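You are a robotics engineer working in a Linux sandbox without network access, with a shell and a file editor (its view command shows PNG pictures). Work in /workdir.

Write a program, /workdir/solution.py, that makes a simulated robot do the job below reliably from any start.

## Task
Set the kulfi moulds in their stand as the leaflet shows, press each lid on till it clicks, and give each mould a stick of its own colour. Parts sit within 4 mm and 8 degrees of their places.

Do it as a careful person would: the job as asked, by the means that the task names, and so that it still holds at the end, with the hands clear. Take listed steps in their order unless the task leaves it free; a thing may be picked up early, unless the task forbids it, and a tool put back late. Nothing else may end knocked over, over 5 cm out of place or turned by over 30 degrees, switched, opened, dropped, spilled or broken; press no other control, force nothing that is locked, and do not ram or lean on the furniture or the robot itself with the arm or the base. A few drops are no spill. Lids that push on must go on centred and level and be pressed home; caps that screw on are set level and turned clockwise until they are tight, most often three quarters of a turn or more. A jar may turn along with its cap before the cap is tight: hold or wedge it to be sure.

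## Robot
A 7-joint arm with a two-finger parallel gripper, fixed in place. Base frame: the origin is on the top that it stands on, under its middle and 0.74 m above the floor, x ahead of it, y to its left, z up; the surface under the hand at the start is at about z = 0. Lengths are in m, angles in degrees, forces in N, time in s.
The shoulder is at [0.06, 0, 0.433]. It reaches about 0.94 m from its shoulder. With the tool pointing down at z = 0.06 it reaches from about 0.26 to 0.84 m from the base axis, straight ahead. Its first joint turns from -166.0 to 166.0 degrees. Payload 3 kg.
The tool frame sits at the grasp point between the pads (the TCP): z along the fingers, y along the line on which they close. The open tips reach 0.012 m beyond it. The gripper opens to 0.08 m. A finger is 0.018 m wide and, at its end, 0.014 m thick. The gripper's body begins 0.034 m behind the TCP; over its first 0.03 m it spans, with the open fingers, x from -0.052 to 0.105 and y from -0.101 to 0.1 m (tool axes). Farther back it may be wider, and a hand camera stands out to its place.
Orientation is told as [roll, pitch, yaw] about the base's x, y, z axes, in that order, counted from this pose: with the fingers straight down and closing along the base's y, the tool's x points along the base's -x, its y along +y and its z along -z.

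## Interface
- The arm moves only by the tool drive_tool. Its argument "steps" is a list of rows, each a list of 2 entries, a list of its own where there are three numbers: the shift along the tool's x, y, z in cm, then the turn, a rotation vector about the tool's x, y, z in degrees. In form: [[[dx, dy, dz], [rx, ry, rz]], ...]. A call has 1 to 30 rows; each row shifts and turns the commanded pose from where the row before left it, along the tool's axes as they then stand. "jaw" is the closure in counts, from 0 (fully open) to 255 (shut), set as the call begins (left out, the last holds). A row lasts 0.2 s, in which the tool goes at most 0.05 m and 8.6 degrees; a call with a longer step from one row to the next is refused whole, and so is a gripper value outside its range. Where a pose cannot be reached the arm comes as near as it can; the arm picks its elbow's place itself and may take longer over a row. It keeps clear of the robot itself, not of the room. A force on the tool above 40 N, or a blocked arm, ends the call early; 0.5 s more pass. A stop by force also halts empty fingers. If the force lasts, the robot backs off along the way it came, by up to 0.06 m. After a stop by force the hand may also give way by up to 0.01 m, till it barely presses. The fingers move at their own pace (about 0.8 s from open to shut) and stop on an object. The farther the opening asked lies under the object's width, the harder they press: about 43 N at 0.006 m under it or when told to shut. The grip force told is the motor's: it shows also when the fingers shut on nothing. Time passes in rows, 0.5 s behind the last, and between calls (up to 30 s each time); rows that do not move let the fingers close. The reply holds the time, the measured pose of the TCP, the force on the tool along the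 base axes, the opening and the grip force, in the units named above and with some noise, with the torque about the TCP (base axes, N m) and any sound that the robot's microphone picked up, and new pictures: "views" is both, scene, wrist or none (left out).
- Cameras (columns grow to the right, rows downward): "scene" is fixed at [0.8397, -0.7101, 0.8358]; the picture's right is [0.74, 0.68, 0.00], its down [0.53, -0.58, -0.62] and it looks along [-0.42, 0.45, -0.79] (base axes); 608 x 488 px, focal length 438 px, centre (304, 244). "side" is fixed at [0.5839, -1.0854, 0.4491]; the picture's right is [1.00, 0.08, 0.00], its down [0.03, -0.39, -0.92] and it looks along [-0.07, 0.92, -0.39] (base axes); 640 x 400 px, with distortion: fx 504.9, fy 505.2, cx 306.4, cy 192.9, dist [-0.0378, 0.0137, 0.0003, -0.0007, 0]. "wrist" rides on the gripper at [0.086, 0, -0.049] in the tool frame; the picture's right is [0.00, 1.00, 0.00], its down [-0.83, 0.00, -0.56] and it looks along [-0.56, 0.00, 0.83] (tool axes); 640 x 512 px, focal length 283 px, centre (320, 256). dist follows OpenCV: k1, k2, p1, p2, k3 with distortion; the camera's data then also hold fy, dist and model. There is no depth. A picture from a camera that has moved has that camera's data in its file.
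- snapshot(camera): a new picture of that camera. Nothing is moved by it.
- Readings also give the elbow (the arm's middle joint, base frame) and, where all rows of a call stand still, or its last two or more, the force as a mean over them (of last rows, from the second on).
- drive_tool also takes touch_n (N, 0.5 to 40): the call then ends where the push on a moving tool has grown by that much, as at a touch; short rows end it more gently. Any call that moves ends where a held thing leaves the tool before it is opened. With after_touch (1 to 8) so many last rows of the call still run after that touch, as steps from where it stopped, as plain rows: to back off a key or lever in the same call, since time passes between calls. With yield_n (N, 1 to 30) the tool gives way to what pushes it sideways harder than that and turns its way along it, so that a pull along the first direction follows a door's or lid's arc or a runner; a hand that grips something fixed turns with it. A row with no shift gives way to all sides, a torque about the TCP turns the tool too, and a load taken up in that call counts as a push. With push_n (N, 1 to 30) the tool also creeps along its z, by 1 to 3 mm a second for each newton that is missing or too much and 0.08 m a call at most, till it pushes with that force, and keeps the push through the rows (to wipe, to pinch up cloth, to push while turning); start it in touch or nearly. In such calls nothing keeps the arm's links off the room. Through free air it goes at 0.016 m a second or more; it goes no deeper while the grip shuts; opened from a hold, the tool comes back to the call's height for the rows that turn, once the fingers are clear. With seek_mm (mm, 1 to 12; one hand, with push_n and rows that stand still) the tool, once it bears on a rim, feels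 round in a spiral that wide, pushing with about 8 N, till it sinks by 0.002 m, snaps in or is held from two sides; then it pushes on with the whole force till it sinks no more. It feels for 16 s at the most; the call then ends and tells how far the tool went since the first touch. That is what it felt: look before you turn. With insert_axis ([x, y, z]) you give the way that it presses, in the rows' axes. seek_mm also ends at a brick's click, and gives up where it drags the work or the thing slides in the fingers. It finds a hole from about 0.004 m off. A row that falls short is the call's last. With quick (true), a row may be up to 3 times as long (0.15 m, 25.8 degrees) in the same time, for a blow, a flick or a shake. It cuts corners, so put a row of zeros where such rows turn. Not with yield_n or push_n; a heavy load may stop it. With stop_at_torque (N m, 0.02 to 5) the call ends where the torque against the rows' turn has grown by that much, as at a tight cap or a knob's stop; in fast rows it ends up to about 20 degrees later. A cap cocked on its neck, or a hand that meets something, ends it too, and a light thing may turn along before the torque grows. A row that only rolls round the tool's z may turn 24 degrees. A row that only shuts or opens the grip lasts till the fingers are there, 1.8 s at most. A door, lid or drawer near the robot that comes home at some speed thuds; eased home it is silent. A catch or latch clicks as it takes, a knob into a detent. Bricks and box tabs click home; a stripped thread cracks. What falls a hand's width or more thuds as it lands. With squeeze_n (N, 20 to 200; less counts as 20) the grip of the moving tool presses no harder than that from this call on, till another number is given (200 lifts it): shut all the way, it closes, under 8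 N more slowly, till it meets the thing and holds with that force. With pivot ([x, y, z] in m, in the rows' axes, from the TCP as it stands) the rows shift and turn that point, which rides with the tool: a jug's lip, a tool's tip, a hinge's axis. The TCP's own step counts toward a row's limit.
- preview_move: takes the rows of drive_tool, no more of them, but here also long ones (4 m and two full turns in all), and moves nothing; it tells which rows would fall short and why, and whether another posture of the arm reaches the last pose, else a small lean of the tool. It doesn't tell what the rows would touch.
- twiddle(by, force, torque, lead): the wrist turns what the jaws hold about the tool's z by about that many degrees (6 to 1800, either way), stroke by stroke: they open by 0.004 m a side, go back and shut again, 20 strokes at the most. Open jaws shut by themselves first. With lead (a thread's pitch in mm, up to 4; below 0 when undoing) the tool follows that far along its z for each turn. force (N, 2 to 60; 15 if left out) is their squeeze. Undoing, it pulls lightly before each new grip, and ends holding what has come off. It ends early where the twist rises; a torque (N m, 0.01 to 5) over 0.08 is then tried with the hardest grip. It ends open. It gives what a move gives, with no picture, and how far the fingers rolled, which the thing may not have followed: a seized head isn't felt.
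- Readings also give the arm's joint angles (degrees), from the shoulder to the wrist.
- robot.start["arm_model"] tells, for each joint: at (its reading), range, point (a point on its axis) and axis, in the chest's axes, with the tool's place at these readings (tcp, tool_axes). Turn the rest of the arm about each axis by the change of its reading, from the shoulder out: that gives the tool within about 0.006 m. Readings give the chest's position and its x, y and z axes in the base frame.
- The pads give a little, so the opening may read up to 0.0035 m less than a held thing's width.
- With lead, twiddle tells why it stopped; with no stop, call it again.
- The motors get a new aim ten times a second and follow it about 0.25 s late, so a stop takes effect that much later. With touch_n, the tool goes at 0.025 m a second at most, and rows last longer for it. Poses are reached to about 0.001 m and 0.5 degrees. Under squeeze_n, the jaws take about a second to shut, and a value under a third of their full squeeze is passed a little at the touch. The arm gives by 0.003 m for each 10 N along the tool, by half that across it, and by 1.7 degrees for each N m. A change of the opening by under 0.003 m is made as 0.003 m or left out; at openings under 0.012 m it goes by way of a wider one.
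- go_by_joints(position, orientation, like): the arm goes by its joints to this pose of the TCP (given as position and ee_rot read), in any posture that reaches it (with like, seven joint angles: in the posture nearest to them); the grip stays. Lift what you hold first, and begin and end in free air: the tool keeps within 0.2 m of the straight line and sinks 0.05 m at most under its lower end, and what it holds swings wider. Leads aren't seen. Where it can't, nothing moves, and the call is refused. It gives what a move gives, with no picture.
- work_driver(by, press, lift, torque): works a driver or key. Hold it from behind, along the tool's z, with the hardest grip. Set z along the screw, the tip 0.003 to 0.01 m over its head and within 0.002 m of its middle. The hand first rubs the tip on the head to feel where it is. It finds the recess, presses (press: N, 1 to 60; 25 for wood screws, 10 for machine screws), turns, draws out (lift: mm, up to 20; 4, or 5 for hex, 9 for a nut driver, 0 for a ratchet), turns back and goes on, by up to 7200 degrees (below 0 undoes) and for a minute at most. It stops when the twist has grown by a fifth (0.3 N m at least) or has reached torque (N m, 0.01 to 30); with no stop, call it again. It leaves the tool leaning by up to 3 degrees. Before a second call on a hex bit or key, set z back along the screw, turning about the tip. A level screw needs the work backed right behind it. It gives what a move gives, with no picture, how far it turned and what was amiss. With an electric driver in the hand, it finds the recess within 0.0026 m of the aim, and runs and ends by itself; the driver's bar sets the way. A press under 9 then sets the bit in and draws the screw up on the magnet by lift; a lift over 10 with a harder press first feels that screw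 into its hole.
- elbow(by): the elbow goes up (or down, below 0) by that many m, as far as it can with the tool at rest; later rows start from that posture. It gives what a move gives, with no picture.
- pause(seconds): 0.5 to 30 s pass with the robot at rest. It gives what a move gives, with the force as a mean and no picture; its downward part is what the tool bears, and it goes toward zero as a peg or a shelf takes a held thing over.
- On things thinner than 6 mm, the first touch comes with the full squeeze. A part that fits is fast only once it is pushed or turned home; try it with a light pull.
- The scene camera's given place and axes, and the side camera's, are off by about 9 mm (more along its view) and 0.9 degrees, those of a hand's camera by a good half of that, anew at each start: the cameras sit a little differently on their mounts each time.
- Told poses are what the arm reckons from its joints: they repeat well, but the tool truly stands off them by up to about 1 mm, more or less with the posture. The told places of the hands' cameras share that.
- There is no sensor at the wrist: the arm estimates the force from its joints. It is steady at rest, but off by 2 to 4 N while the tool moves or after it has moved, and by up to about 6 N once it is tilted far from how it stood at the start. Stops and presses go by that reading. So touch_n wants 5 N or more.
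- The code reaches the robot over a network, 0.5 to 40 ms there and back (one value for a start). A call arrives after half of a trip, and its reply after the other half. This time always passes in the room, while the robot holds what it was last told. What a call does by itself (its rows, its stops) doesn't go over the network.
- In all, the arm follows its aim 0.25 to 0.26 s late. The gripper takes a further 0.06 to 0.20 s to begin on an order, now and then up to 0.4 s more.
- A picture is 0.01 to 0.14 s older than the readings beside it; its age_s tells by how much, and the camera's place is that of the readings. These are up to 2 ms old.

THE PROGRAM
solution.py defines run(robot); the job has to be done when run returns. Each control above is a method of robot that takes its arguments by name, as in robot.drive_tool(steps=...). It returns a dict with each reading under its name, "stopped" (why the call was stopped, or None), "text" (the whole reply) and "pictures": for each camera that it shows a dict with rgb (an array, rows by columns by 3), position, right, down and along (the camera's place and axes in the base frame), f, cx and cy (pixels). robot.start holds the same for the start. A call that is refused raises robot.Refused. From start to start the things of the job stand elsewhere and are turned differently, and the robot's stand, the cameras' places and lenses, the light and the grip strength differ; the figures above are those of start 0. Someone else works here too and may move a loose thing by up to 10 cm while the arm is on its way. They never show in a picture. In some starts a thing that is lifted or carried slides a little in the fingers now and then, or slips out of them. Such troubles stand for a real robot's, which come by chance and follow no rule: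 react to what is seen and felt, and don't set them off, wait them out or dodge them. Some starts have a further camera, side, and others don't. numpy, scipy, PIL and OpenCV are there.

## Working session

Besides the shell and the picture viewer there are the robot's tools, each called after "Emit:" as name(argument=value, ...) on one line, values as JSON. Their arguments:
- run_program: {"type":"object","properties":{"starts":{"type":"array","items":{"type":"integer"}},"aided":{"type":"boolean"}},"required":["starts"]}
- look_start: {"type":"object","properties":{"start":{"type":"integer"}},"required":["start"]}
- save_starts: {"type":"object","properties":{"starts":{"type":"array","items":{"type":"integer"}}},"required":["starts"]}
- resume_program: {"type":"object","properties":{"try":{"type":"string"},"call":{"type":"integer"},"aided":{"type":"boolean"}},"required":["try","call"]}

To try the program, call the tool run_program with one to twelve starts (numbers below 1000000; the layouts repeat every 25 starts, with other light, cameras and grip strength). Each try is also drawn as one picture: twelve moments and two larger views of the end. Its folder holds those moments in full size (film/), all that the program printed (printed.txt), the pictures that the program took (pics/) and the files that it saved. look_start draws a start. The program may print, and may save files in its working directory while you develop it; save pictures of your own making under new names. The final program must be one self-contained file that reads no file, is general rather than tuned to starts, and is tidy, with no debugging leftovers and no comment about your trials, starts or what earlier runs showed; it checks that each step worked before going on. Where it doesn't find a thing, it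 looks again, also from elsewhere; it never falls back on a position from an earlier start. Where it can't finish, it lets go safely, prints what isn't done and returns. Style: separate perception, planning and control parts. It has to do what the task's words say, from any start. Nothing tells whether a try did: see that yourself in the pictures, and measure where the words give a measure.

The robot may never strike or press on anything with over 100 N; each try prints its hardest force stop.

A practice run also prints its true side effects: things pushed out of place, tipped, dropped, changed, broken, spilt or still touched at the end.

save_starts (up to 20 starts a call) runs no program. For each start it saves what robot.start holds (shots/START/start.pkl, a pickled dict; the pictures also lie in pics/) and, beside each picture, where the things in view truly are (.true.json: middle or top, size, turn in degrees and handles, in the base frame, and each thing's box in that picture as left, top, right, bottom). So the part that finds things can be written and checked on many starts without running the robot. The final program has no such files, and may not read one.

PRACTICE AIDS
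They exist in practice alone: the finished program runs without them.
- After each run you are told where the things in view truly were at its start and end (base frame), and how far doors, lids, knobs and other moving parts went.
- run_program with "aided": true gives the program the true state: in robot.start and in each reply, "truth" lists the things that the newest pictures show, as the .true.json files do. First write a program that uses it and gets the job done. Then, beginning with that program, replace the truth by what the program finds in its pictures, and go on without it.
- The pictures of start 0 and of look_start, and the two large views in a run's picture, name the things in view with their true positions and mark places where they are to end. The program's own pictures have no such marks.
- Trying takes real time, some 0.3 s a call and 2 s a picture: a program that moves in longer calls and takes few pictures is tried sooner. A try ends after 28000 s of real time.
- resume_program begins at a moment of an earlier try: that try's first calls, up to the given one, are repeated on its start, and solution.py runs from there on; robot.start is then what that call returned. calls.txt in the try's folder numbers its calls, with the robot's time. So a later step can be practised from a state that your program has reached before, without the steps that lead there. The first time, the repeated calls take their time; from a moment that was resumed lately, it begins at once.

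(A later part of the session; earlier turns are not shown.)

```bash
cd /workdir; sed -n 84,450p src/p1_see.py
```

```text
    def places(self, height, step, reach):
        """The points at a height that a grid of pixels shows, as far as they are near and seen from above."""
        rows, columns = np.mgrid[0:self.free.shape[0]:step, 0:self.free.shape[1]:step].reshape(2, -1)
        rays = np.c_[(np.c_[columns, rows] - self.centre) / self.focal, np.ones(len(rows))] @ self.camera.R.T
        rays = rays[(unit(rays)[:, 2] < min(-STEEP, (height - self.camera.p[2]) / reach)) & (height < self.camera.p[2])]
        points = self.camera.p + rays * ((height - self.camera.p[2]) / rays[:, 2:])
        return points[np.hypot(points[:, 0], points[:, 1]) < WORKSPACE]

    @staticmethod
    def sample(layer, pixels):
        """A layer's values between its pixels, and zero outside."""
        flat = np.clip(pixels, -9, 9999).reshape(-1, 2).astype(np.float32)
        padded = np.concatenate([flat, np.zeros((1024 - len(flat) % 1024, 2), np.float32)]).reshape(-1, 1024, 2)
        values = cv2.remap(layer, padded, None, cv2.INTER_LINEAR)
        return values.reshape(-1, *layer.shape[2:])[:len(flat)].reshape(pixels.shape[:-1] + layer.shape[2:])

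    def grain(self, blur):
        """For each pixel the doubled angle of the edge there, as a vector that is near 1 for a clear edge."""
        if blur not in self.grains:
            smooth = cv2.GaussianBlur(np.sqrt(self.image + 8), (0, 0), blur)
            across, down = (cv2.Sobel(smooth, -1, *order) * blur / 8 for order in ((1, 0), (0, 1)))
            xx, xy, yy = dot(across, across), dot(across, down), dot(down, down)
            self.grains[blur] = np.dstack([xx - yy, 2 * xy]) / (xx + yy + 0.12 ** 2)[..., None]
        return self.grains[blur]

    def support(self, curves, blur=1.0, least=0.5):
        """How much of the curves' length the picture's edges bear out; at least that share has to be in sight."""
        ends = self.project(curves)
        middle, run = ends.mean(-2), ends[..., 1, :] - ends[..., 0, :]
        length = np.minimum(np.linalg.norm(run, axis=-1), 200) + 1e-9
        grain, seen = self.sample(self.grain(blur), middle), self.sample(self.free, middle)
        along = grain[..., 0] * (run[..., 1] ** 2 - run[..., 0] ** 2) - 2 * grain[..., 1] * run[..., 0] * run[..., 1]
        along /= dot(run, run) + 1e-9
        return dot(along * seen, length) / np.maximum(dot(seen, length), least * length.sum(-1))

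    def in_sight(self, curves):
        return float(self.sample(self.free, self.project(curves.mean(-2))).mean())

    def nearest_edges(self, curves, reach):
        """For each segment: the clearest edge within reach across it, its normal, and its weight."""
        ends = self.project(curves)
        middle, run = ends.mean(1), ends[:, 1] - ends[:, 0]
        length = np.linalg.norm(run, axis=1) + 1e-9
        normal = run[:, ::-1] * [1, -1] / length[:, None]
        offsets = np.arange(-reach - 0.5, reach + 0.51, 0.25)
        line = middle[:, None] + offsets[:, None] * normal[:, None]
        change = np.linalg.norm(self.sample(self.image, line + 0.75 * normal[:, None])
                                - self.sample(self.image, line - 0.75 * normal[:, None]), axis=-1)
        peak = (change[:, 1:-1] >= change[:, :-2]) & (change[:, 1:-1] >= change[:, 2:])
        merit = peak * change[:, 1:-1] * np.exp(-(offsets[1:-1] / reach) ** 2)
        best = merit.argmax(1) + 1
        strength = change[np.arange(len(best)), best] * (merit.max(1) > 0)
        weight = ramp(strength, 4, 14) * edge_weight(length) * (self.sample(self.free, middle) > 0.99)
        return middle + offsets[best][:, None] * normal, normal, weight

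    def snugness(self, curves):
        """The share of the curves in sight that lies right on sharp edges; mere shading doesn't count."""
        ends = self.project(curves)
        edge, _, weight = self.nearest_edges(curves, 1.5)
        whole = edge_weight(np.linalg.norm(ends[:, 1] - ends[:, 0], axis=1)) * self.sample(self.free, ends.mean(1))
        return weight @ ramp(np.linalg.norm(edge - ends.mean(1), axis=1), 1.6, 0.6) / (whole.sum() + 1.0)


def fit_edges(views, model, guess, spread, reaches=(4.0, 2.5, 1.5)):
    """The values, near the guess by about spread, for which model(values, view) lies on the pictures' edges."""
    guess, spread = np.array(guess, float), np.array(spread, float)
    change = np.zeros(len(guess))
    for reach in reaches:
        edges = [view.nearest_edges(model(guess + change * spread, view), reach) for view in views]
        scale = max(0.5, reach / 3)

        def misfit(trial):
            gaps = [dot(view.project(model(guess + trial * spread, view)).mean(1) - edge, normal) / scale
                    for view, (edge, normal, _) in zip(views, edges)]
            gaps, weights = np.concatenate(gaps), np.concatenate([weight for _, _, weight in edges])
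            return np.concatenate([weights * np.sign(gaps) * np.sqrt(np.log1p(gaps ** 2)), trial])

        change = least_squares(misfit, change, xtol=1e-3, max_nfev=20).x
    return guess + change * spread


def peaks(places, scores, spacing, least, count):
    """The indices of the best scores whose places keep this far apart."""
    scores, chosen = scores.copy(), []
    while len(chosen) < count and len(scores) and scores.max() > least:
        chosen.append(int(scores.argmax()))
        scores[np.linalg.norm(places - places[chosen[-1]], axis=1) < spacing] = least
    return chosen


# ======================================================================================
# Perception: the outlines of the things
# ======================================================================================

def around(radius, height, angle):
    return np.stack(np.broadcast_arrays(radius * np.cos(angle), radius * np.sin(angle), height), -1)


def segments(points):
    return np.stack([points[..., :-1, :], points[..., 1:, :]], -2)


def arc(radius, height, middle=0.0, half=np.pi, count=24):
    return segments(around(radius, height, middle + half * np.linspace(-1, 1, count + 1)))


def rectangle(low, high, height=0.0, count=12):
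    corners = [(*low, height), (high[0], low[1], height), (*high, height), (low[0], high[1], height)]
    return np.concatenate([segments(np.linspace(a, b, count + 1)) for a, b in zip(corners, np.roll(corners, -1, 0))])


def facing(eye, radius, taper=0.0):
    """Toward where a round wall faces an eye, and how far to each side of that it is seen."""
    cosine = (radius + taper * eye[..., 2:]) / (np.hypot(eye[..., :1], eye[..., 1:2]) + 1e-9)
    return np.arctan2(eye[..., 1:2], eye[..., :1]), np.arccos(np.clip(cosine, -1, 1))


def flanks(eye, radius, top, bottom, count, taper=0.0):
    """The two lines where a round wall turns out of sight; they shrink to nothing if it isn't seen."""
    bearing, half = facing(eye, radius, taper)
    heights = top + (bottom - top) * np.linspace(0, 1, count + 1) * (half > 0)
    return [segments(around(radius + taper * heights, heights, bearing + side * half)) for side in (-1, 1)]


def end_rim(eye, radius, height, side, count, taper=0.0, share=1.0):
    """Where a top (side 1) or a bottom (side -1) stands against the background: the far edge if its face is seen."""
    bearing, half = facing(eye - height * UP, radius, taper)
    seen = side * (eye[..., 2:] - height) > 0
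    return arc(radius, height, bearing + np.pi * seen, share * np.where(seen, np.pi - half, half), count)


MOUTH_RADIUS, BELLY_RADIUS, BELLY, HEEL = 0.0191, 0.0188, -0.030, -0.0736
FUNNEL_RADIUS, BORE_RADIUS, SKIRT_RADIUS = 0.0053, 0.0031, 0.0210
CROWN_RADIUS, TIP_RADIUS, CHAMFER, END_WEIGHT = 0.0043, 0.0014, 0.0035, 3


def mould_outline(eye, whole):
    upper = (BELLY_RADIUS - MOULD_RADIUS) / BELLY
    lower = (MOULD_FOOT_RADIUS - BELLY_RADIUS) / (HEEL - BELLY)
    bearing, half = facing(eye, MOULD_RADIUS, upper)
    curves = [end_rim(eye, MOULD_RADIUS, 0.0, 1, 24, upper),
              arc(MOUTH_RADIUS, 0.0, bearing, 0.7 * half * (eye[..., 2:] > 0), 8),
              *flanks(eye, MOULD_RADIUS, 0.0, BELLY, 6, upper)]
    if whole:
        curves += [end_rim(eye, MOULD_FOOT_RADIUS, HEEL, -1, 10, lower),
                   *flanks(eye, BELLY_RADIUS - lower * BELLY, BELLY, HEEL, 9, lower)]
    return curves


def bore_in_sight(eye):
    """The height of that end of a lid's bore which faces the eye, and how steeply the eye looks into it."""
    rise = eye[..., 2:] / np.linalg.norm(eye, axis=-1, keepdims=True)
    return np.where(rise > 0, BOSS_HEIGHT, -LID_ROOF), np.abs(rise) * ((rise > 0) | (rise < -0.55))


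def lid_outline(eye, whole):
    bearing, half = facing(eye, LID_RADIUS)
    height, steepness = bore_in_sight(eye)
    curves = [end_rim(eye, LID_RADIUS, 0.0, 1, 20), end_rim(eye, LID_RADIUS, -LID_HEIGHT, -1, 16),
              arc(np.where(height > 0, FUNNEL_RADIUS, BORE_RADIUS), height, bearing, np.pi * (steepness > 0.15), 10),
              *flanks(eye, LID_RADIUS, 0.0, -LID_HEIGHT, 3)]
    if whole:
        above, below = eye[..., 2:] > 0, eye[..., 2:] < -LID_HEIGHT
        curves += [arc(LID_RADIUS, 0.0, bearing, half * above, 12),
                   arc(BOSS_RADIUS, BOSS_HEIGHT, bearing, np.pi * above, 12),
                   arc(BOSS_RADIUS, 0.0, bearing, half * above, 6),
                   arc(SKIRT_RADIUS, -LID_HEIGHT, bearing, np.pi * below, 18)]
    return curves


def stick_outline(eye, whole):
    steep = facing(eye, CROWN_RADIUS, (CROWN_RADIUS - HANDLE_RADIUS) / CHAMFER)[1] >= np.pi
    ends = [end_rim(eye, np.where(steep, HANDLE_RADIUS, CROWN_RADIUS), -CHAMFER * steep * 1.0, 1, 5, share=0.6),
            end_rim(eye, HANDLE_RADIUS, -HANDLE_LENGTH, -1, 6, share=0.8)]
    curves = flanks(eye, HANDLE_RADIUS, -CHAMFER - 0.001, -HANDLE_LENGTH, 10)
    if whole:
        tip, taper = STICK_LENGTH * UP, (SHAFT_RADIUS - TIP_RADIUS) / CHAMFER
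        point = flanks(eye + tip, TIP_RADIUS, 0.85 * CHAMFER, 0.15 * CHAMFER, 3, taper)
        ends += 2 * [curve - tip for curve in point + [end_rim(eye + tip, TIP_RADIUS, 0.0, -1, 2, share=0.7)]]
        curves += flanks(eye, SHAFT_RADIUS, -HANDLE_LENGTH - 0.012, CHAMFER - STICK_LENGTH, 10)
    return curves + END_WEIGHT * ends


def eye_of(view, part):
    """Where the camera is in the part's frame."""
    return np.einsum("...ji,...j->...i", part.axes, view.camera.p - part.top)


def on_part(part, points):
    return part.top[..., None, :] + points @ np.swapaxes(part.axes, -1, -2)


def outline(view, part, whole=False):
    """A part's edges as the view would show them; with whole also the faint ones and those a holder would hide."""
    shape = {"mould": mould_outline, "lid": lid_outline, "stick": stick_outline}[part.kind]
    curves = np.concatenate(shape(eye_of(view, part), whole), -3)
    return on_part(part, curves.reshape(*curves.shape[:-3], -1, 3)).reshape(curves.shape)


def painted_points(view, part, whole=False):
    """Points of a part that show its colour."""
    eye = eye_of(view, part)
    bearing, half = facing(eye, MOULD_RADIUS, (BELLY_RADIUS - MOULD_RADIUS) / BELLY)
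    if part.kind == "mould":
        fan, depth = np.tile([-0.6, 0.0, 0.6], 3), np.repeat([-0.004, -0.014, -0.024], 3) * (2.7 if whole else 1.0)
        points = np.concatenate([around(MOULD_RADIUS + 0.09 * depth, depth, bearing + half * fan),
                                 around(MOUTH_RADIUS, -0.003, bearing + np.pi + fan[:3])], -2)
    elif part.kind == "lid":
        points = around(0.018, -0.003, bearing + np.linspace(0, 2 * np.pi, 10, endpoint=False))
    else:
        points = around(0.0, np.linspace(-0.002, 0.006 - (STICK_LENGTH if whole else HANDLE_LENGTH), 7), bearing)
    return on_part(part, points)


def hulls(parts, floor=0.0):
    """Convex sets of points that stand for the parts, from a height upward."""
    return [np.maximum(part.points, [-np.inf, -np.inf, floor]) for part in parts]


# ======================================================================================
# Perception: moulds, lids and sticks
# ======================================================================================

SURE, NEW, HELD = 0.42, 0.55, 0.40
SIGHT = 0.60
UPRIGHT = 3.5
STRAY = {"mould": 0.50, "lid": 0.66, "stick": 0.36}
DRAWS = {"mould": 8000, "lid": 40000, "stick": 8000}


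def paint_share(view, part, whole=False):
    """How much of a part has its colour in the picture; a lid's bore has to be dark."""
    pixels = view.project(painted_points(view, part, whole))
    seen = view.sample(view.free, pixels)
    share = dot(view.sample(view.paint[part.colour], pixels), seen) / np.maximum(seen.sum(-1), 0.5 * seen.shape[-1])
    if part.kind == "lid":
        height, steepness = bore_in_sight(eye_of(view, part))
        bore = view.project(part.top + height * part.axes[..., 2])
        face = np.median(view.sample(view.image, pixels).sum(-1), axis=-1)
        dark = ramp(view.sample(view.image, bore).sum(-1) / (face + 1), 0.92, 0.75)
        share = share * np.maximum(dark, 0.7 - view.sample(view.free, bore) * (steepness[..., 0] > STEEP))
    return share


def likeness(view, part, blur=1.0, known=False, whole=False):
    """How well a part fits the picture, from 0 to 1; less need show of a known one."""
    paint = 0.2 if known and part.kind == "mould" else 0.75
    return (np.maximum(view.support(outline(view, part, whole), blur, 0.35 if known else 0.8), 0)
            * ramp(paint_share(view, part, whole), paint / 4, paint))


def refine(views, part):
    """The part, slid along the bench till it lies on the pictures' edges."""
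    def model(values, view):
        return outline(view, part.moved(at_height(values, 0.0)), part.tilt > 25)
    return part.moved(at_height(fit_edges(views, model, [0.0, 0.0], [0.01, 0.01]), 0.0))


def among(view, bench, part):
    """The view less what the other parts, the stand's top and the robot's plate hide of this one."""
    ends = np.array([view.camera.p, part.top, part.middle])
    if (ends.min(0) < np.add(PLATE_HIGH, 0.02)).all() and (ends.max(0) > np.subtract(PLATE_LOW, 0.02)).all():
        view = view.less([PLATE])
    if part.top[2] < STAND_TOP - 0.005:
        view = view.less([bench.stand.outward(rectangle(-STAND_HALF, STAND_HALF, STAND_TOP)[:, 0])])
    others = hulls(other for other in bench.loose if other is not part)
    others += hulls((other for other in bench.placed() if other is not part), STAND_TOP)
    return view.behind([points for points in others if points[:, 2].max() > part.top[2] - 0.001
                        or apart(points.mean(0), part.top) > 0.01], part.top)


def uncluttered(view, bench, parts):
    """The view less the leaflet and these parts."""
    sheet = sheet_frame(bench.leaflet).outward(rectangle((-SHEET_WIDTH / 2, 0.0), (SHEET_WIDTH / 2, SHEET_HEIGHT)))
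    return view.less([sheet[:, 0]] + hulls(part for part in parts if part in bench.loose)
                     + hulls((part for part in parts if part not in bench.loose), STAND_TOP))


def locate(views, bench, part, least=SURE):
    """The top of a part that the newest view shows about where it was thought to be, or None."""
    views, whole = [among(view, bench, part) for view in views], part.tilt > 25
    shifts = np.mgrid[-6:7, -6:7, 0:1].reshape(3, -1).T * 0.001
    scores = likeness(views[-1], part.moved(shifts), 2.0, True, whole) - 5 * np.linalg.norm(shifts, axis=1)
    found = refine(views, part.moved(shifts[scores.argmax()]))
    return found.top if likeness(views[-1], found, 1.5, True, whole) > least else None


def floor_heights(bench, places):
    """How high the ground is at these places: on a tray or the stand's floor, or beside them."""
    on_tray = (np.abs(bench.stand.inward(places)[:, :2]) < STAND_HALF).all(1) | (not bench.trays)
    for tray in bench.trays:
        spots = tray.inward(places)[:, :2]
        on_tray |= ((spots > TRAY_LOW) & (spots < TRAY_HIGH)).all(1)
    return TRAY_FLOOR * on_tray


def find_parts(view, bench):
    """The upright parts in a view besides the known ones. What one part explains is not counted for another."""
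    rest, rated, found = uncluttered(view, bench, bench.parts()), [], []
    for kind in HEIGHT:
        places = np.concatenate([
            grid[np.abs(floor_heights(bench, grid) + HEIGHT[kind] - grid[:, 2]) < 0.001]
            for grid in (rest.places(HEIGHT[kind] + floor, 2, SIGHT) for floor in (0.0, TRAY_FLOOR))])
        for colour in ("white",) if kind == "lid" else COLOURS:
            tops = places[paint_share(rest, Part(kind, colour, places)) > 0.4]
            scores = likeness(view, Part(kind, colour, tops), 1.5) if len(tops) else tops[:, 0]
            for index in peaks(tops, scores, RADIUS[kind], 0.35, 10):
                part = refine([view], Part(kind, colour, tops[index], doubtful=bool(bench.trays)))
                rated.append((likeness(view, part), part))
    for score, part in sorted(rated, key=lambda entry: -entry[0]):
        if score > NEW and rest.sample(rest.free, rest.project(painted_points(view, part))).mean() > 0.5:
            found.append(part)
            rest = rest.less(hulls([part]))
    return found


def share_in_sight(view, bench, part):
    return among(view, bench, part).in_sight(outline(view, part))


def plain_to_see(view, bench, part):
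    return share_in_sight(view, bench, part) > 0.85 and np.linalg.norm(part.top - view.camera.p) < SIGHT


def take_stock(bench, view):
    """Bring the list of loose parts in line with a view."""
    for part in [part for part in bench.loose if plain_to_see(view, bench, part)]:
        top = locate([view], bench, part)
        if top is None:
            bench.loose.remove(part)
        else:
            part.top = top
    for part in find_parts(view, bench):
        if all(np.linalg.norm(part.top - other.top) > RADIUS[part.kind] for other in bench.parts()):
            bench.loose.append(part)


def refine_freely(views, part):
    def posed(values):
        return part.laid(part.middle + values[:3], unit(part.axes @ [values[3], values[4], 1.0]))
    return posed(fit_edges(views, lambda values, view: outline(view, posed(values), True), np.zeros(5),
                           [0.005, 0.005, 0.005, 0.15, 0.15]))


def settled(bench, kind, middles, axes):
    """The middles at the heights at which parts with these axes rest on the ground or on the stand."""
    extent = np.abs(axes[:, 2]) * HEIGHT[kind] / 2 + np.hypot(axes[:, 0], axes[:, 1]) * RADIUS[kind]
    on_stand = (np.abs(bench.stand.inward(middles)[:, :2]) < STAND_HALF).all(1) & (middles[:, 2] > STAND_TOP)
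    return np.c_[middles[:, :2], extent + np.where(on_stand, STAND_TOP, floor_heights(bench, middles))]


def likely_poses(views, bench, part, centre, radius):
    """Middles and axes, drawn at random and mostly at rest, along which at least two views show the part's colour."""
    def painted(points, colour=part.colour):
        shares = [view.sample(view.paint[colour] * view.free, view.project(points)) for view in views]
        return np.sort(shares, 0)[-2:].min(0)

    draw = np.random.default_rng(0)
    middles = draw.uniform(at_height(centre - radius, 0.003), at_height(centre + radius, 0.125), (1000000, 3))
    weights = (painted(middles) > 0.5) + (100.0 * painted(middles, "bore") if part.kind == "lid" else 0.0)
    if not weights.any():
        return middles[:0], middles[:0]
    middles, axes = draw.choice(middles, 400000, p=weights / weights.sum()), unit(draw.normal(size=(400000, 3)))
    middles = np.where(draw.random((len(axes), 1)) < 0.7, settled(bench, part.kind, middles, axes), middles)
    reach = max(0.45 * HEIGHT[part.kind], 0.8 * RADIUS[part.kind])
    ways = np.moveaxis(axes_along(axes), -1, 0)[:2] if part.kind == "lid" else (axes, axes)
    paint = sum(painted(middles + side * reach * way) for way in ways for side in (-1, 1))
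```

```bash
cd /workdir; cat src/p2_plan.py
```

```text
# ======================================================================================
# Planning: the arm's reach
# ======================================================================================

SHOULDER = np.array([0.06, 0.0, 0.433])
UPPER_ARM, FOREARM, CRANK, WRIST_SIDE, WRIST_LENGTH = 0.316, 0.384, 0.0825, 0.088, 0.207
JOINT_LOW = np.array([-155.0, -95.0, -155.0, 36.0, -85.0, -29.0, -202.0])
JOINT_HIGH = np.array([155.0, 96.0, 155.0, 172.0, 85.0, 170.0, 112.0])
ROLLS = np.radians(np.arange(JOINT_LOW[6], JOINT_HIGH[6], 2.0))
TRANSIT = 0.32


def slack(joints):
    return np.minimum(joints - JOINT_LOW, JOINT_HIGH - joints).min(-1)


def posture(pose, at_ease=False):
    """The joint angles with the elbow upright that reach a pose, or None; at ease they keep off the limits."""
    margin = 5.0 if at_ease else 0.0
    q7, branch = np.tile(ROLLS, 2), np.repeat([1.0, -1.0], len(ROLLS))
    along = pose.R[:, 2]
    side = np.outer(-np.cos(q7), pose.R[:, 0]) + np.outer(np.sin(q7), pose.R[:, 1])
    wrist = pose.p - WRIST_LENGTH * along - WRIST_SIDE * side - SHOULDER
    first, second = np.hypot(UPPER_ARM, CRANK), np.hypot(FOREARM, CRANK)
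    with np.errstate(invalid="ignore"):
        q4 = (np.arccos((dot(wrist, wrist) - first ** 2 - second ** 2) / (2 * first * second))
              + np.arctan(CRANK / UPPER_ARM) + np.arctan(CRANK / FOREARM))
        cos, sin = np.cos(q4)[:, None], np.sin(q4)[:, None]
        ahead = UPPER_ARM * cos + CRANK * sin + FOREARM
        aside = CRANK * cos - UPPER_ARM * sin - CRANK
        q6 = (np.arctan2(dot(side, wrist), wrist @ along)
              + branch * np.arccos(ahead[:, 0] / np.hypot(dot(side, wrist), wrist @ along)))
    forearm = np.outer(np.cos(q6), along) + np.sin(q6)[:, None] * side
    across = (wrist - ahead * forearm) / aside
    upper, crank = cos * forearm - sin * across, sin * forearm + cos * across
    elbow_axis, wrist_axis = np.cross(forearm, across), np.cross(side, along)
    q5 = np.arctan2(dot(np.cross(forearm, elbow_axis), wrist_axis), dot(elbow_axis, wrist_axis))
    sign = np.where(dot(upper[:, :2], crank[:, :2]) * upper[:, 2] < 0, -1.0, 1.0)
    q2 = sign * np.arccos(np.clip(upper[:, 2], -1, 1))
    q1 = np.arctan2(sign * upper[:, 1], sign * upper[:, 0])
    level = np.c_[np.cos(q2) * np.cos(q1), np.cos(q2) * np.sin(q1), -np.sin(q2)]
    q3 = np.arctan2(dot(np.cross(upper, level), crank), dot(level, crank))
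    joints = np.degrees(np.c_[q1, q2, q3, q4, q5, q6, q7])
    usable = (slack(joints) >= margin) & (np.abs(elbow_axis[:, 2]) < 0.1) & (np.cross(wrist, elbow_axis)[:, 2] > 0)
    if not usable.any():
        return None
    cost = np.abs(elbow_axis[:, 2]) + np.abs(q5) / 20 + np.abs(q3) / 20
    return joints[np.where(usable, cost, np.inf).argmin()]


def wound_heading(pose, joints):
    """The tool's heading, counted on past a half turn as the wrist is wound."""
    wound = joints[0] + joints[2] - joints[6]
    return wound + wrap(azimuth(pose.R[:, 1]) - 90 - wound)


def way_up(pose, height):
    """Poses from this one up toward a height, swerving outward or inward only as far as the arm needs."""
    way, outward = [pose], turn("z", azimuth(pose.p - SHOULDER))[:, 0]
    while way[-1].p[2] < height - 0.005:
        above = way[-1].raised(min(0.03, height - way[-1].p[2]))
        steps = (above.shifted(out * outward) for out in (0.0, 0.01, -0.01, 0.02, -0.02, 0.035, -0.035, 0.055))
        way.append(next((step for step in steps if posture(step, True) is not None), None))
        if way[-1] is None:
            return way[:-1]
    return way


# ======================================================================================
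# Planning: keeping clear
# ======================================================================================

TRAY_DOUBT = 0.002


@dataclass
class Solid:
    """A block about a frame's origin, or a cylinder along its z."""
    frame: Pose
    half: np.ndarray
    cylinder: bool = False

    @property
    def summit(self):
        return self.frame.p[2] + np.abs(self.frame.R[2]) @ self.half

    def distance(self, points):
        local = np.abs(self.frame.inward(points))
        if self.cylinder:
            excess = np.stack([np.hypot(local[..., 0], local[..., 1]), local[..., 2]], -1) - self.half[1:]
        else:
            excess = local - self.half
        return np.linalg.norm(np.maximum(excess, 0), axis=-1) + np.minimum(excess.max(-1), 0)


def block(frame, low, high):
    return Solid(Pose(frame.outward(np.add(low, high) / 2), frame.R), np.subtract(high, low) / 2)


def post(frame, radius, low, high):
    return replace(block(frame, (-radius, -radius, low), (radius, radius, high)), cylinder=True)


def obstacles(bench, without=()):
    solids = [block(ORIGIN, (-2, -2, -0.1), (2, 2, 0.0)),
              block(ORIGIN, PLATE_LOW, PLATE_HIGH),
              post(on_bench(SHOULDER, 0.0), 0.075, 0.0, 0.5),
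              block(bench.stand, (*-STAND_HALF, 0.0), (*STAND_HALF, STAND_TOP))]
    if bench.leaflet is not None:
        half = SHEET_WIDTH / 2 + 0.01
        solids.append(block(sheet_frame(bench.leaflet), (-half, 0, -0.03), (half, SHEET_HEIGHT + 0.01, 0.012)))
    (left, front), (right, back), wall = TRAY_LOW - TRAY_DOUBT, TRAY_HIGH + TRAY_DOUBT, TRAY_WALL + 2 * TRAY_DOUBT
    for tray in bench.trays:
        solids += [block(tray, (left, front, 0.0), (right, back, TRAY_FLOOR)),
                   block(tray, (left, front, 0.0), (right, front + wall, TRAY_RIM)),
                   block(tray, (left, back - wall, 0.0), (right, back, TRAY_RIM)),
                   block(tray, (left, front, 0.0), (left + wall, back, TRAY_RIM)),
                   block(tray, (right - wall, front, 0.0), (right, back, TRAY_RIM)),
                   block(tray, (-0.101, STICK_ROW - 0.013, 0.0), (0.101, STICK_ROW + 0.013, TRAY_BAR))]
        solids += [post(on_bench(slot, 0.0), 0.02, 0.0, TRAY_RIM) for slot in tray.outward(tray_slots("mould"))]
    for part in bench.parts():
        if part not in without:
            solids.append(post(part.frame, RADIUS[part.kind], -HEIGHT[part.kind], 0.0))
            if part.kind == "lid":
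                solids.append(post(part.frame, BOSS_RADIUS, 0.0, BOSS_HEIGHT))
    return solids


def clearance(solids, poses, points, enough=0.012):
    """The least gap between the solids and the tool's points at these poses, up to enough."""
    middle = (points.min(0) + points.max(0)) / 2
    size = np.linalg.norm(points - middle, axis=1).max()
    gap = enough
    for pose in poses:
        placed, centre = pose.outward(points), pose.outward(middle)
        lowest = placed[:, 2].min()
        for solid in solids:
            summit = solid.summit
            if summit + gap > lowest and solid.distance(centre) < size + gap:
                gap = min(gap, solid.distance(placed[placed[:, 2] < summit + gap]).min())
    return gap


def between(start, end, spacing=0.02, turning=10.0):
    """Poses on the straight way from one pose to the next, the last included."""
    swing = Rotation.from_matrix(end.R @ start.R.T).as_rotvec()
    count = int(max(1, np.ceil(np.linalg.norm(end.p - start.p) / spacing),
                    np.ceil(np.degrees(np.linalg.norm(swing)) / turning)))
    return [Pose(start.p + share * (end.p - start.p), Rotation.from_rotvec(share * swing).as_matrix() @ start.R)
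            for share in np.arange(1, count + 1) / count]


# ======================================================================================
# Planning: grasps and ways
# ======================================================================================

LIFT = {"mould": 0.025, "lid": 0.025, "stick": 0.046}
CRUISE = {"mould": 0.205, "lid": 0.160, "stick": 0.250}
MOST_LEAN = {"mould": 60, "lid": 44, "stick": 68}
RIGHTS_ITSELF = {"mould": UPRIGHT, "lid": 55, "stick": 0}
MOST_TOOL_TILT, LYING, FINGER_GAP, REST_ROOM = 56, 85, 0.0009, 0.006
USUAL_PINCH = {"mould": Pinch(0.005, 0.041, 0.056, 0.008), "lid": Pinch(0.0, 0.049, 0.056, 0.0065),
               "stick": Pinch(0.015, 0.012, 0.024, 0.0135)}
OTHER_PINCHES = {"mould": [Pinch(depth, width, width + 0.008, 0.012)
                           for depth, width in ((0.005, 0.041), (0.026, 0.038), (0.046, 0.034), (0.064, 0.030))]
                 + [Pinch(MOULD_HEIGHT / 2, MOULD_HEIGHT, FULL_OPENING, 0.006, endwise=True)],
                 "lid": [USUAL_PINCH["lid"]],
                 "stick": [Pinch(depth, 0.012, 0.019, 0.0135) for depth in (0.005, 0.021, 0.037)]}


@dataclass
class Grasp:
    """A way to take a part: down from entry by hover to grip, and back the same way.

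    Where something is under the fingers, grip falls short of the full grip.
    """
    hold: Hold
    entry: Pose
    hover: Pose
    grip: Pose
    full: Pose
    merit: float = 0.0

    @property
    def outward(self):
        return unit(self.hover.p - self.grip.p)

    def at(self, top):
        """The same for a part whose top is here."""
        shift = top - self.grip.outward(self.hold.top)
        return Grasp(self.hold, *(pose.shifted(shift) for pose in (self.entry, self.hover, self.grip, self.full)))


def full_grip(kind, pinch, spin, lean):
    """The tool's pose in the frame of the part that it holds."""
    axes = tool_axes(spin, lean)
    if pinch.endwise:
        return Pose(-pinch.depth * UP - axes @ [0.0, 0.0, FINGER_TIP + 0.002], axes @ turn("z", 90))
    if kind != "lid":
        return Pose(-pinch.depth * UP - axes @ [0.0, 0.0, 0.0035], axes)
    # A lid is low: the pads' foremost corner goes across its middle, almost to its far face.
    side = np.sign(axes[2, 2])
    corner = np.array([FINGER_HALF_WIDTH * np.sign(side * axes[2, 0]), 0.0, FINGER_TIP])
    middle = corner * [0.85 * min(1.0, 3 * abs(axes[2, 0])), 0.0, 1 - axes[2, 0] ** 2 / 2]
    level = -LID_HEIGHT / 2 + side * (LID_HEIGHT / 2 - 0.0015)
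    return Pose(at_height(-axes @ middle, level - (axes @ corner)[2]), axes)


def held_at(part, pinch, tool):
    """The hold that fingers at this pose have on a part."""
    x, y, z = tool.R.T @ part.axes[:, 2]
    lean = 0.0 if pinch.endwise else float(np.degrees(np.arctan2(-x, -z)))
    return Hold(part, pinch, tool.inward(part.top), lean, -float(np.degrees(np.arctan2(y, np.hypot(x, z)))))


def room_to_grip(solids, grip, hover, pinch):
    """The least gap round the open hand; the fingers, whose places are better known, are allowed nearer."""
    tall = [solid for solid in solids if solid.summit > TRAY_RIM + 1e-4]
    return min(clearance(solids, [grip, hover], HAND_BODY),
               clearance(tall, between(hover, grip, 0.015), finger_points(pinch.opening)) + 0.004)


def plan_slide(part, solids, full):
    """The least shift of a lid along the ground that gives the fingers room for the full grip, or None."""
    shifts = ring_points(np.arange(0.006, 0.03, 0.004), 0.0, 12)
    low = np.concatenate([full.outward(finger_points(USUAL_PINCH["lid"].opening)), part.points]) + shifts[:, None]
    near = [solid for solid in solids if solid.summit > low[..., 2].min() + 0.0005 and solid.distance(part.top) < 0.08]
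    gaps = np.min([solid.distance(low).min(1) for solid in near] + [np.ones(len(shifts))], 0)
    for shift in shifts[gaps > FINGER_GAP]:
        pose = full.shifted(shift)
        if posture(pose) is not None and clearance(solids, [pose, pose.raised(LIFT["lid"])], HAND_BODY) > 0.003:
            return shift
    return None


def only_pinched(part, grip, full):
    return part.kind == "lid" and part.tilt < UPRIGHT and grip.p[2] > full.p[2] + 0.0022


def rate_grasp(part, solids, full, pinch):
    """The best way to this grip, or None."""
    kind, fingers = part.kind, finger_points(pinch.opening)
    if posture(full) is None:
        return None
    upward = unit(UP - full.R[2, 1] * full.R[:, 1])
    grips = (full.shifted(short * upward) for short in np.arange(0.0, pinch.shortfall, 0.0005))
    grip = next((pose for pose in grips if clearance(solids, [pose], fingers, 0.001) > FINGER_GAP), None)
    if grip is None:
        return None
    held, outward = grip.inward(part.points), part.axes[:, 2] if kind != "lid" and part.tilt < 70 else upward
    hovers = [grip.shifted((LIFT[kind] + more) * outward) for more in np.arange(0.0, 0.06, 0.01)]
    hover = next((pose for pose in hovers if clearance(solids, [pose], held) > 0.007), hovers[-1])
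    gap = room_to_grip(solids, grip, hover, pinch)
    if gap < 0.002 or posture(hover) is None:
        return None
    sight_line = np.linspace(CAMERA_PLACE, hover.inward(part.top), 20)
    blind = clearance([block(ORIGIN, PLATE_LOW, PLATE_HIGH)], [hover], sight_line) < 0.003
    penalty = 0.004 * blind + 0.2 * np.linalg.norm(grip.p - full.p) + 0.01 * abs(full.R[2, 1])
    if only_pinched(part, grip, full):
        slide = plan_slide(part, solids, full)
        penalty += 0.003 if slide is None else 0.05 * np.linalg.norm(slide)
    everything, bearing = np.concatenate([HAND_BODY, fingers, held]), azimuth(part.top - SHOULDER)
    for out, swerve in ((0, 0), (0.04, 0), (0.08, 0), (0.08, 40), (0.08, -40), (0.13, 0), (0.13, 40), (0.13, -40),
                        (-0.04, 0)):
        entry = Pose(at_height(hover.p, CRUISE[kind]) + turn("z", bearing + swerve)[:, 0] * out, grip.R)
        way = between(hover, entry)
        if posture(entry, True) is not None and all(posture(pose) is not None for pose in way[-3::-2]):
            way_gap = clearance(solids, way, everything)
            if way_gap > min(gap, 0.007) - 0.001:
                merit = min(gap, way_gap) - 0.01 * abs(out) - penalty
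                return Grasp(held_at(part, pinch, grip), entry, hover, grip, full, merit)
    return None


def plan_grasps(bench, part, slants, pinches):
    """Grasps of a loose part, the best first: roomy, along its axis and with the wrist far from its stops.

    Those like one that was tried again in vain are left out.
    """
    solids, tried, found = obstacles(bench, [part]), bench.grips_tried(part)[1:], []
    bearing = azimuth(part.top - SHOULDER)
    spins = np.arange(0, 360, 10) + (azimuth(part.axes[:, 2]) if part.tilt > UPRIGHT else bearing)
    for slant in slants:
        fitting = [pinch for pinch in pinches if slant == 90 or not pinch.endwise]
        for lean, spin, pinch in product({slant, -slant}, spins, fitting):
            full = part.frame.then(full_grip(part.kind, pinch, spin, lean))
            if tilt_of(-full.R[:, 2]) < MOST_TOOL_TILT and all(angle_between(full, old) > 15 for old in tried):
                grasp = rate_grasp(part, solids, full, pinch)
                if grasp:
                    grasp.merit -= 0.0003 * slant + 0.00001 * abs(wrap(azimuth(full.R[:, 1]) - bearing - 110))
                    found.append(grasp)
        found.sort(key=lambda grasp: grasp.merit)
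        while found and (found[-1].merit > 0.009 - 0.0003 * slant or slant == slants[-1]):
            yield found.pop()


def carry_way(start, start_heading, end, end_heading):
    """A straight way that turns about the vertical from one heading to the other, however far that is."""
    count = int(np.ceil(max(1e-3, abs(end_heading - start_heading)) / 60))
    swing = end_heading - start_heading
    rest = Rotation.from_matrix(turn("z", -swing) @ end.R @ start.R.T).as_rotvec()
    return [Pose(start.p + share * (end.p - start.p),
                 turn("z", share * swing) @ Rotation.from_rotvec(share * rest).as_matrix() @ start.R)
            for share in np.arange(1, count + 1) / count]


def laden_hand(hold):
    return np.concatenate([hand_points(hold.pinch.opening), hold.carried(ORIGIN).points])


def can_carry(solids, hold, start, start_heading, end, end_heading):
    stops = [start] + carry_way(start, start_heading, end, end_heading)
    way = [pose for a, b in zip(stops, stops[1:]) for pose in between(a, b, 0.05, 20.0)]
    return all(posture(pose) is not None for pose in way[::-1]) and clearance(solids, way, laden_hand(hold)) > 0.005


def lookout(hold, top, heading):
    """The pose over a place from which the camera sees it past the held part."""
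    seat = hold.tool_pose(top, heading)
    ahead = turn("z", heading)[:, 0] * 0.0015 * max(0.0, -hold.lean)
    return Pose(at_height(seat.p + ahead, CRUISE[hold.part.kind]), seat.R)


def plan_placings(bench, hold, socket, start, start_heading):
    """Headings with which a held part can be carried from start and set in a place, the best first."""
    top, solids = seat_of(bench, socket, hold.part.kind), obstacles(bench, [hold.part, *socket.parts.values()])
    hand, rated = hand_points(hold.pinch.opening), []
    for heading in azimuth(top - SHOULDER) + np.arange(-140, 240, 10):
        seat, over = hold.tool_pose(top, heading), lookout(hold, top, heading)
        joints = posture(seat)
        if joints is not None and abs(wound_heading(seat, joints) - heading) < 90:
            gap = clearance(solids, [seat, seat.raised(0.02), over], hand)
            if gap > 0.002:
                strain = 0.00004 * abs(joints[4]) + 0.0005 * max(0.0, 10.0 - slack(joints))
                rated.append((gap - 0.00002 * abs(heading - start_heading) - strain, heading))
    for _, heading in sorted(rated, reverse=True):
        if can_carry(solids, hold, start, start_heading, lookout(hold, top, heading), heading):
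            yield heading


def resting_leans(hold):
    """Leans and heights of the tool to set a part down, the best first: upright if it stands, else on its side."""
    kind, fingers, rated = hold.part.kind, finger_points(hold.pinch.opening), []
    for lean in [hold.lean, *range(-75, 76, 5)]:
        tool = Pose(np.zeros(3), tool_axes(0.0, lean))
        part = hold.carried(tool)
        touch = -part.points[:, 2].min()
        least = max(0.001 - tool.outward(fingers)[:, 2].min(), 0.005 - tool.outward(HAND_BODY)[:, 2].min())
        fall = max(0.0, least - touch)
        miss = part.tilt if part.tilt < RIGHTS_ITSELF[kind] else 60 + 3 * abs(part.tilt - LYING)
        if abs(lean) <= 75 and fall < 0.006:
            rated.append((miss + 1500 * fall + 0.1 * abs(lean), lean, touch + fall))
    return [entry[1:] for entry in sorted(rated)[:6] if entry[0] < max(95, min(rated)[0] + 10)]


def plan_rests(bench, hold, start, start_heading):
    """Headings and poses with which a held part can be set down on a free spot near the stand.

    A mould or stick that is laid down points its top to where the hand has room to take it again.
    """
    solids, own, hand = obstacles(bench, [hold.part]), hold.carried(ORIGIN), laden_hand(hold)
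    raised = [solid for solid in solids if solid.summit > TRAY_FLOOR + 1e-4]
    spots = bench.stand.outward([(x, y, 0.0) for x in np.arange(-0.3, 0.31, 0.05) for y in (-0.05, -0.13, -0.165)])
    spots[:, 2] = floor_heights(bench, spots)
    room = 0.035 if hold.part.kind == "lid" else 0.06
    spots = sorted((spot for spot in spots if min(solid.distance(spot + 0.01 * UP) for solid in raised) > room),
                   key=lambda spot: abs(apart(spot, SHOULDER) - 0.52) + apart(spot, bench.stand.p))
    for (lean, height), spot in product(resting_leans(hold), spots[:8]):
        bearing = azimuth(spot - SHOULDER)
        wish = azimuth(turn("z", bearing)[:, 0] - 1.5 * bench.stand.R[:, 1])
        for heading in bearing + np.arange(-120, 220, 20):
            axes = tool_axes(heading, lean)
            axis = axes @ own.axes[:, 2]
            if hold.part.kind == "lid" or tilt_of(axis) < UPRIGHT or abs(wrap(azimuth(axis) - wish)) < 30:
                rest = Pose(at_height(spot - axes @ own.middle, spot[2] + height), axes)
                over = Pose(at_height(rest.p, CRUISE[hold.part.kind]), axes)
                if (posture(rest, True) is not None and clearance(raised, between(over, rest), hand) > REST_ROOM
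                        and can_carry(solids, hold, start, start_heading, over, heading)):
                    yield heading, over, rest


def seat_of(bench, socket, kind):
    """Where the top of a part is when it is home in this place."""
    if kind == "mould":
        return bench.stand.outward(at_height(socket.local, STAND_FLOOR + MOULD_HEIGHT))
    if kind == "lid":
        return socket.parts["mould"].top + LID_ROOF * UP
    return socket.parts["lid"].top + (BOSS_HEIGHT + HANDLE_LENGTH) * UP


def is_home(bench, part, socket):
    return (socket.takes(part) and (part.kind != "lid" or socket.clicked) and part.tilt < 7
            and np.linalg.norm(part.top - seat_of(bench, socket, part.kind)) < 0.0035)


def next_sockets(bench):
    """The places whose turn it is, in the leaflet's order."""
    rounds = ([socket for socket in bench.sockets if socket.row == row and socket.due == kind]
              for kind in HEIGHT for row in (0, 1))
    return next((waiting for waiting in rounds if waiting), [])


def plan_moves(bench, part, sockets):
    """Grasps of a part, each with the place that it leads to; then, with None, those that only set it down anew."""
    solids, hand = obstacles(bench), hand_points(FULL_OPENING)
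    for direct, slants, pinches in ((True, range(0, MOST_LEAN[part.kind] + 1, 4), [USUAL_PINCH[part.kind]]),
                                    (False, range(0, 181, 6), OTHER_PINCHES[part.kind])):
        for grasp in islice(plan_grasps(bench, part, slants, pinches), 40):
            hold, start = grasp.hold, (grasp.entry, wound_heading(grasp.entry, posture(grasp.entry)))
            if clearance(solids, way_up(grasp.entry, TRANSIT), hand) > 0.004:
                for socket in sockets if direct else [None]:
                    plans = plan_placings(bench, hold, socket, *start) if direct else plan_rests(bench, hold, *start)
                    if next(plans, None) is not None:
                        yield grasp, socket
                        break


# ======================================================================================
# Planning: where to look from
# ======================================================================================

OVERVIEWS = [Pose(turn("z", bearing) @ [0.40, 0.0, 0.52], tool_axes(bearing, -18.0))
             for bearing in (0, 35, -35, 80, -80, 125, -125)]


def plan_views(bench, target, distance, wish, hold=None):
    """Headings and poses, the nearest to the wish first, from which the camera sees a target past the hand."""
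    solids, outward = obstacles(bench), azimuth(target - SHOULDER)
    points, leans, gaze = hand_points(FULL_OPENING), (0, -15, 15, -30, 30), -20
    if hold is not None:
        points, leans, gaze = laden_hand(hold), [hold.lean], -10
    choices = [(outward + offset, lean) for offset in range(-110, 210, 10) for lean in leans]
    for heading, lean in sorted(choices, key=lambda choice: abs(wrap(choice[0] - wish)) + 3 * abs(choice[1])):
        axes = tool_axes(heading, lean)
        pose = Pose(target - axes @ (CAMERA_PLACE + turn("y", gaze) @ UP * distance), axes)
        if posture(pose, True) is not None and clearance(solids, [pose, pose.raised(0.05)], points, 0.03) > 0.025:
            yield heading, pose


def plan_sights(bench, target, distance):
    """Three poses from which the camera sees a target from different sides, with little in between."""
    solids = [solid for solid in obstacles(bench) if solid.distance(target) > 0.002]
    poses = [pose for _, pose in plan_views(bench, target, distance, azimuth(target - SHOULDER) + 40)]
    ways = np.reshape([unit(pose.outward(CAMERA_PLACE) - target) for pose in poses], (-1, 3))
    merits = np.array([clearance(solids, [ORIGIN], target + np.outer(np.linspace(0.02, distance, 30), way), 0.015)
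                       + 0.03 * min(way[2], 0.9) for way in ways])
    chosen = []
    for _ in range(min(3, len(poses))):
        overlap = np.max([ways @ ways[index] for index in chosen] + [np.full(len(ways), 0.83)], 0)
        chosen.append(int(np.argmax(merits - 0.2 * overlap)))
    return [poses[index] for index in chosen]
```

```bash
cd /workdir; cat src/p3_ctrl.py
```

```text
# ======================================================================================
# Control
# ======================================================================================

STILL = [[0.0, 0.0, 0.0], [0.0, 0.0, 0.0]]


def jaw_counts(opening):
    return int(round(255 * (1 - np.clip(opening / FULL_OPENING, 0, 1))))


class Arm:
    """Moves the tool to poses in the base frame, and keeps track of the commanded pose."""

    def __init__(self, robot):
        self.robot = robot
        self.reading = robot.start
        self.aim = self.pose
        self.clicks = 0

    @property
    def pose(self):
        return told_pose(self.reading)

    @property
    def width(self):
        return self.reading["width"]

    @property
    def heading(self):
        return wound_heading(self.aim, self.reading["joint angles"])

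    def rows(self, way, step, turning):
        rows, at = [], self.aim
        for goal, length in zip(way, np.broadcast_to(step, len(way))):
            for pose in between(at, goal, length, turning):
                swing = Rotation.from_matrix(at.R.T @ pose.R).as_rotvec(degrees=True)
                rows.append(([(100 * at.inward(pose.p)).tolist(), swing.tolist()], pose))
                at = pose
        return rows

    def note(self, reading, aim):
        """Take in a reply; tell whether the tool came to its aim."""
        self.reading = reading
        self.clicks += any(line.startswith("heard") and ("snap" in line or "click" in line)
                           for line in reading["text"].splitlines())
        arrived = (not reading["stopped"] and np.linalg.norm(self.pose.p - aim.p) < 0.004
                   and angle_between(self.pose, aim) < 2.0)
        self.aim = aim if arrived else self.pose
        return arrived

    def drive(self, way, step=0.035, turning=8.0, **options):
        """Go through these poses, in one length of step or one for each; tell whether the last was reached."""
        rows = self.rows(way, step, turning)
        for first in range(0, len(rows), 30):
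            batch = rows[first:first + 30]
            if not self.note(self.robot.drive_tool(steps=[row for row, _ in batch], **options), batch[-1][1]):
                return False
        return True

    def move(self, way, **options):
        """Go through these poses, making up once for an aim that had drifted."""
        if not self.drive(way, **options):
            near = not self.reading["stopped"] and np.linalg.norm(self.pose.p - way[-1].p) < 0.03
            if not (near and self.drive(way[-1:], **dict(options, step=0.012))):
                raise Trouble(f"a move fell short: {self.reading['stopped'] or 'out of reach'}")

    def descend(self, pose, touch, slow, outward=UP):
        """Go in to a pose, the last stretch slowly, or till a touch; tell how far short of it the tool stopped."""
        way, steps = [pose.shifted(slow * outward), pose], [0.005, 0.0015]
        first = 0 if (self.aim.p - pose.p) @ outward > slow else 1
        arrived = self.drive(way[first:], step=steps[first:], touch_n=touch)
        short = (self.pose.p - pose.p) @ outward
        if not arrived:
            self.aim = pose.shifted(short * outward)
        return short

    def can_drive(self, way):
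        reply = self.robot.preview_move(steps=[row for row, _ in self.rows(way, 1.0, 90.0)])
        return "would fall short" not in reply

    def rise(self, height):
        """Go up, as near to this height as the arm gets."""
        if self.aim.p[2] < height - 0.005:
            self.drive(way_up(self.aim, height)[1:] or [Pose(at_height(self.aim.p, height), self.aim.R)], step=0.045)
            if self.reading["stopped"]:
                raise Trouble(f"the hand could not rise: {self.reading['stopped']}")

    def fly_to(self, pose):
        """With an empty hand: up, over by the joints into the posture with the elbow upright, and down."""
        end, *down = way_up(pose, TRANSIT)[::-1]
        if posture(end) is None:
            raise Trouble("a pose is out of reach")
        self.rise(TRANSIT)
        angles = Rotation.from_matrix(end.R @ TOOL_DOWN).as_euler("xyz", degrees=True)
        try:
            reply = self.robot.go_by_joints(position=end.p.tolist(), orientation=angles.tolist(),
                                            like=posture(end).tolist())
        except self.robot.Refused as refusal:
            raise Trouble(f"a swing was refused: {refusal}") from refusal
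        if not self.note(reply, end):
            raise Trouble(f"a swing fell short: {reply['stopped']}")
        if down:
            self.move(down, step=0.045)

    def set_jaws(self, opening, **options):
        self.note(self.robot.drive_tool(steps=[STILL], jaw=jaw_counts(opening), **options), self.aim)

    def press(self, force, rows, **options):
        """Push straight down with this force."""
        reply = self.robot.drive_tool(steps=[STILL] * rows, push_n=force,
                                      insert_axis=(self.aim.R.T @ -UP).tolist(), **options)
        self.note(reply, told_pose(reply))

    def picture(self):
        """A reading with a picture of the wrist camera, taken at rest."""
        self.note(self.robot.drive_tool(steps=[STILL], views="wrist"), self.aim)
        return self.reading
```

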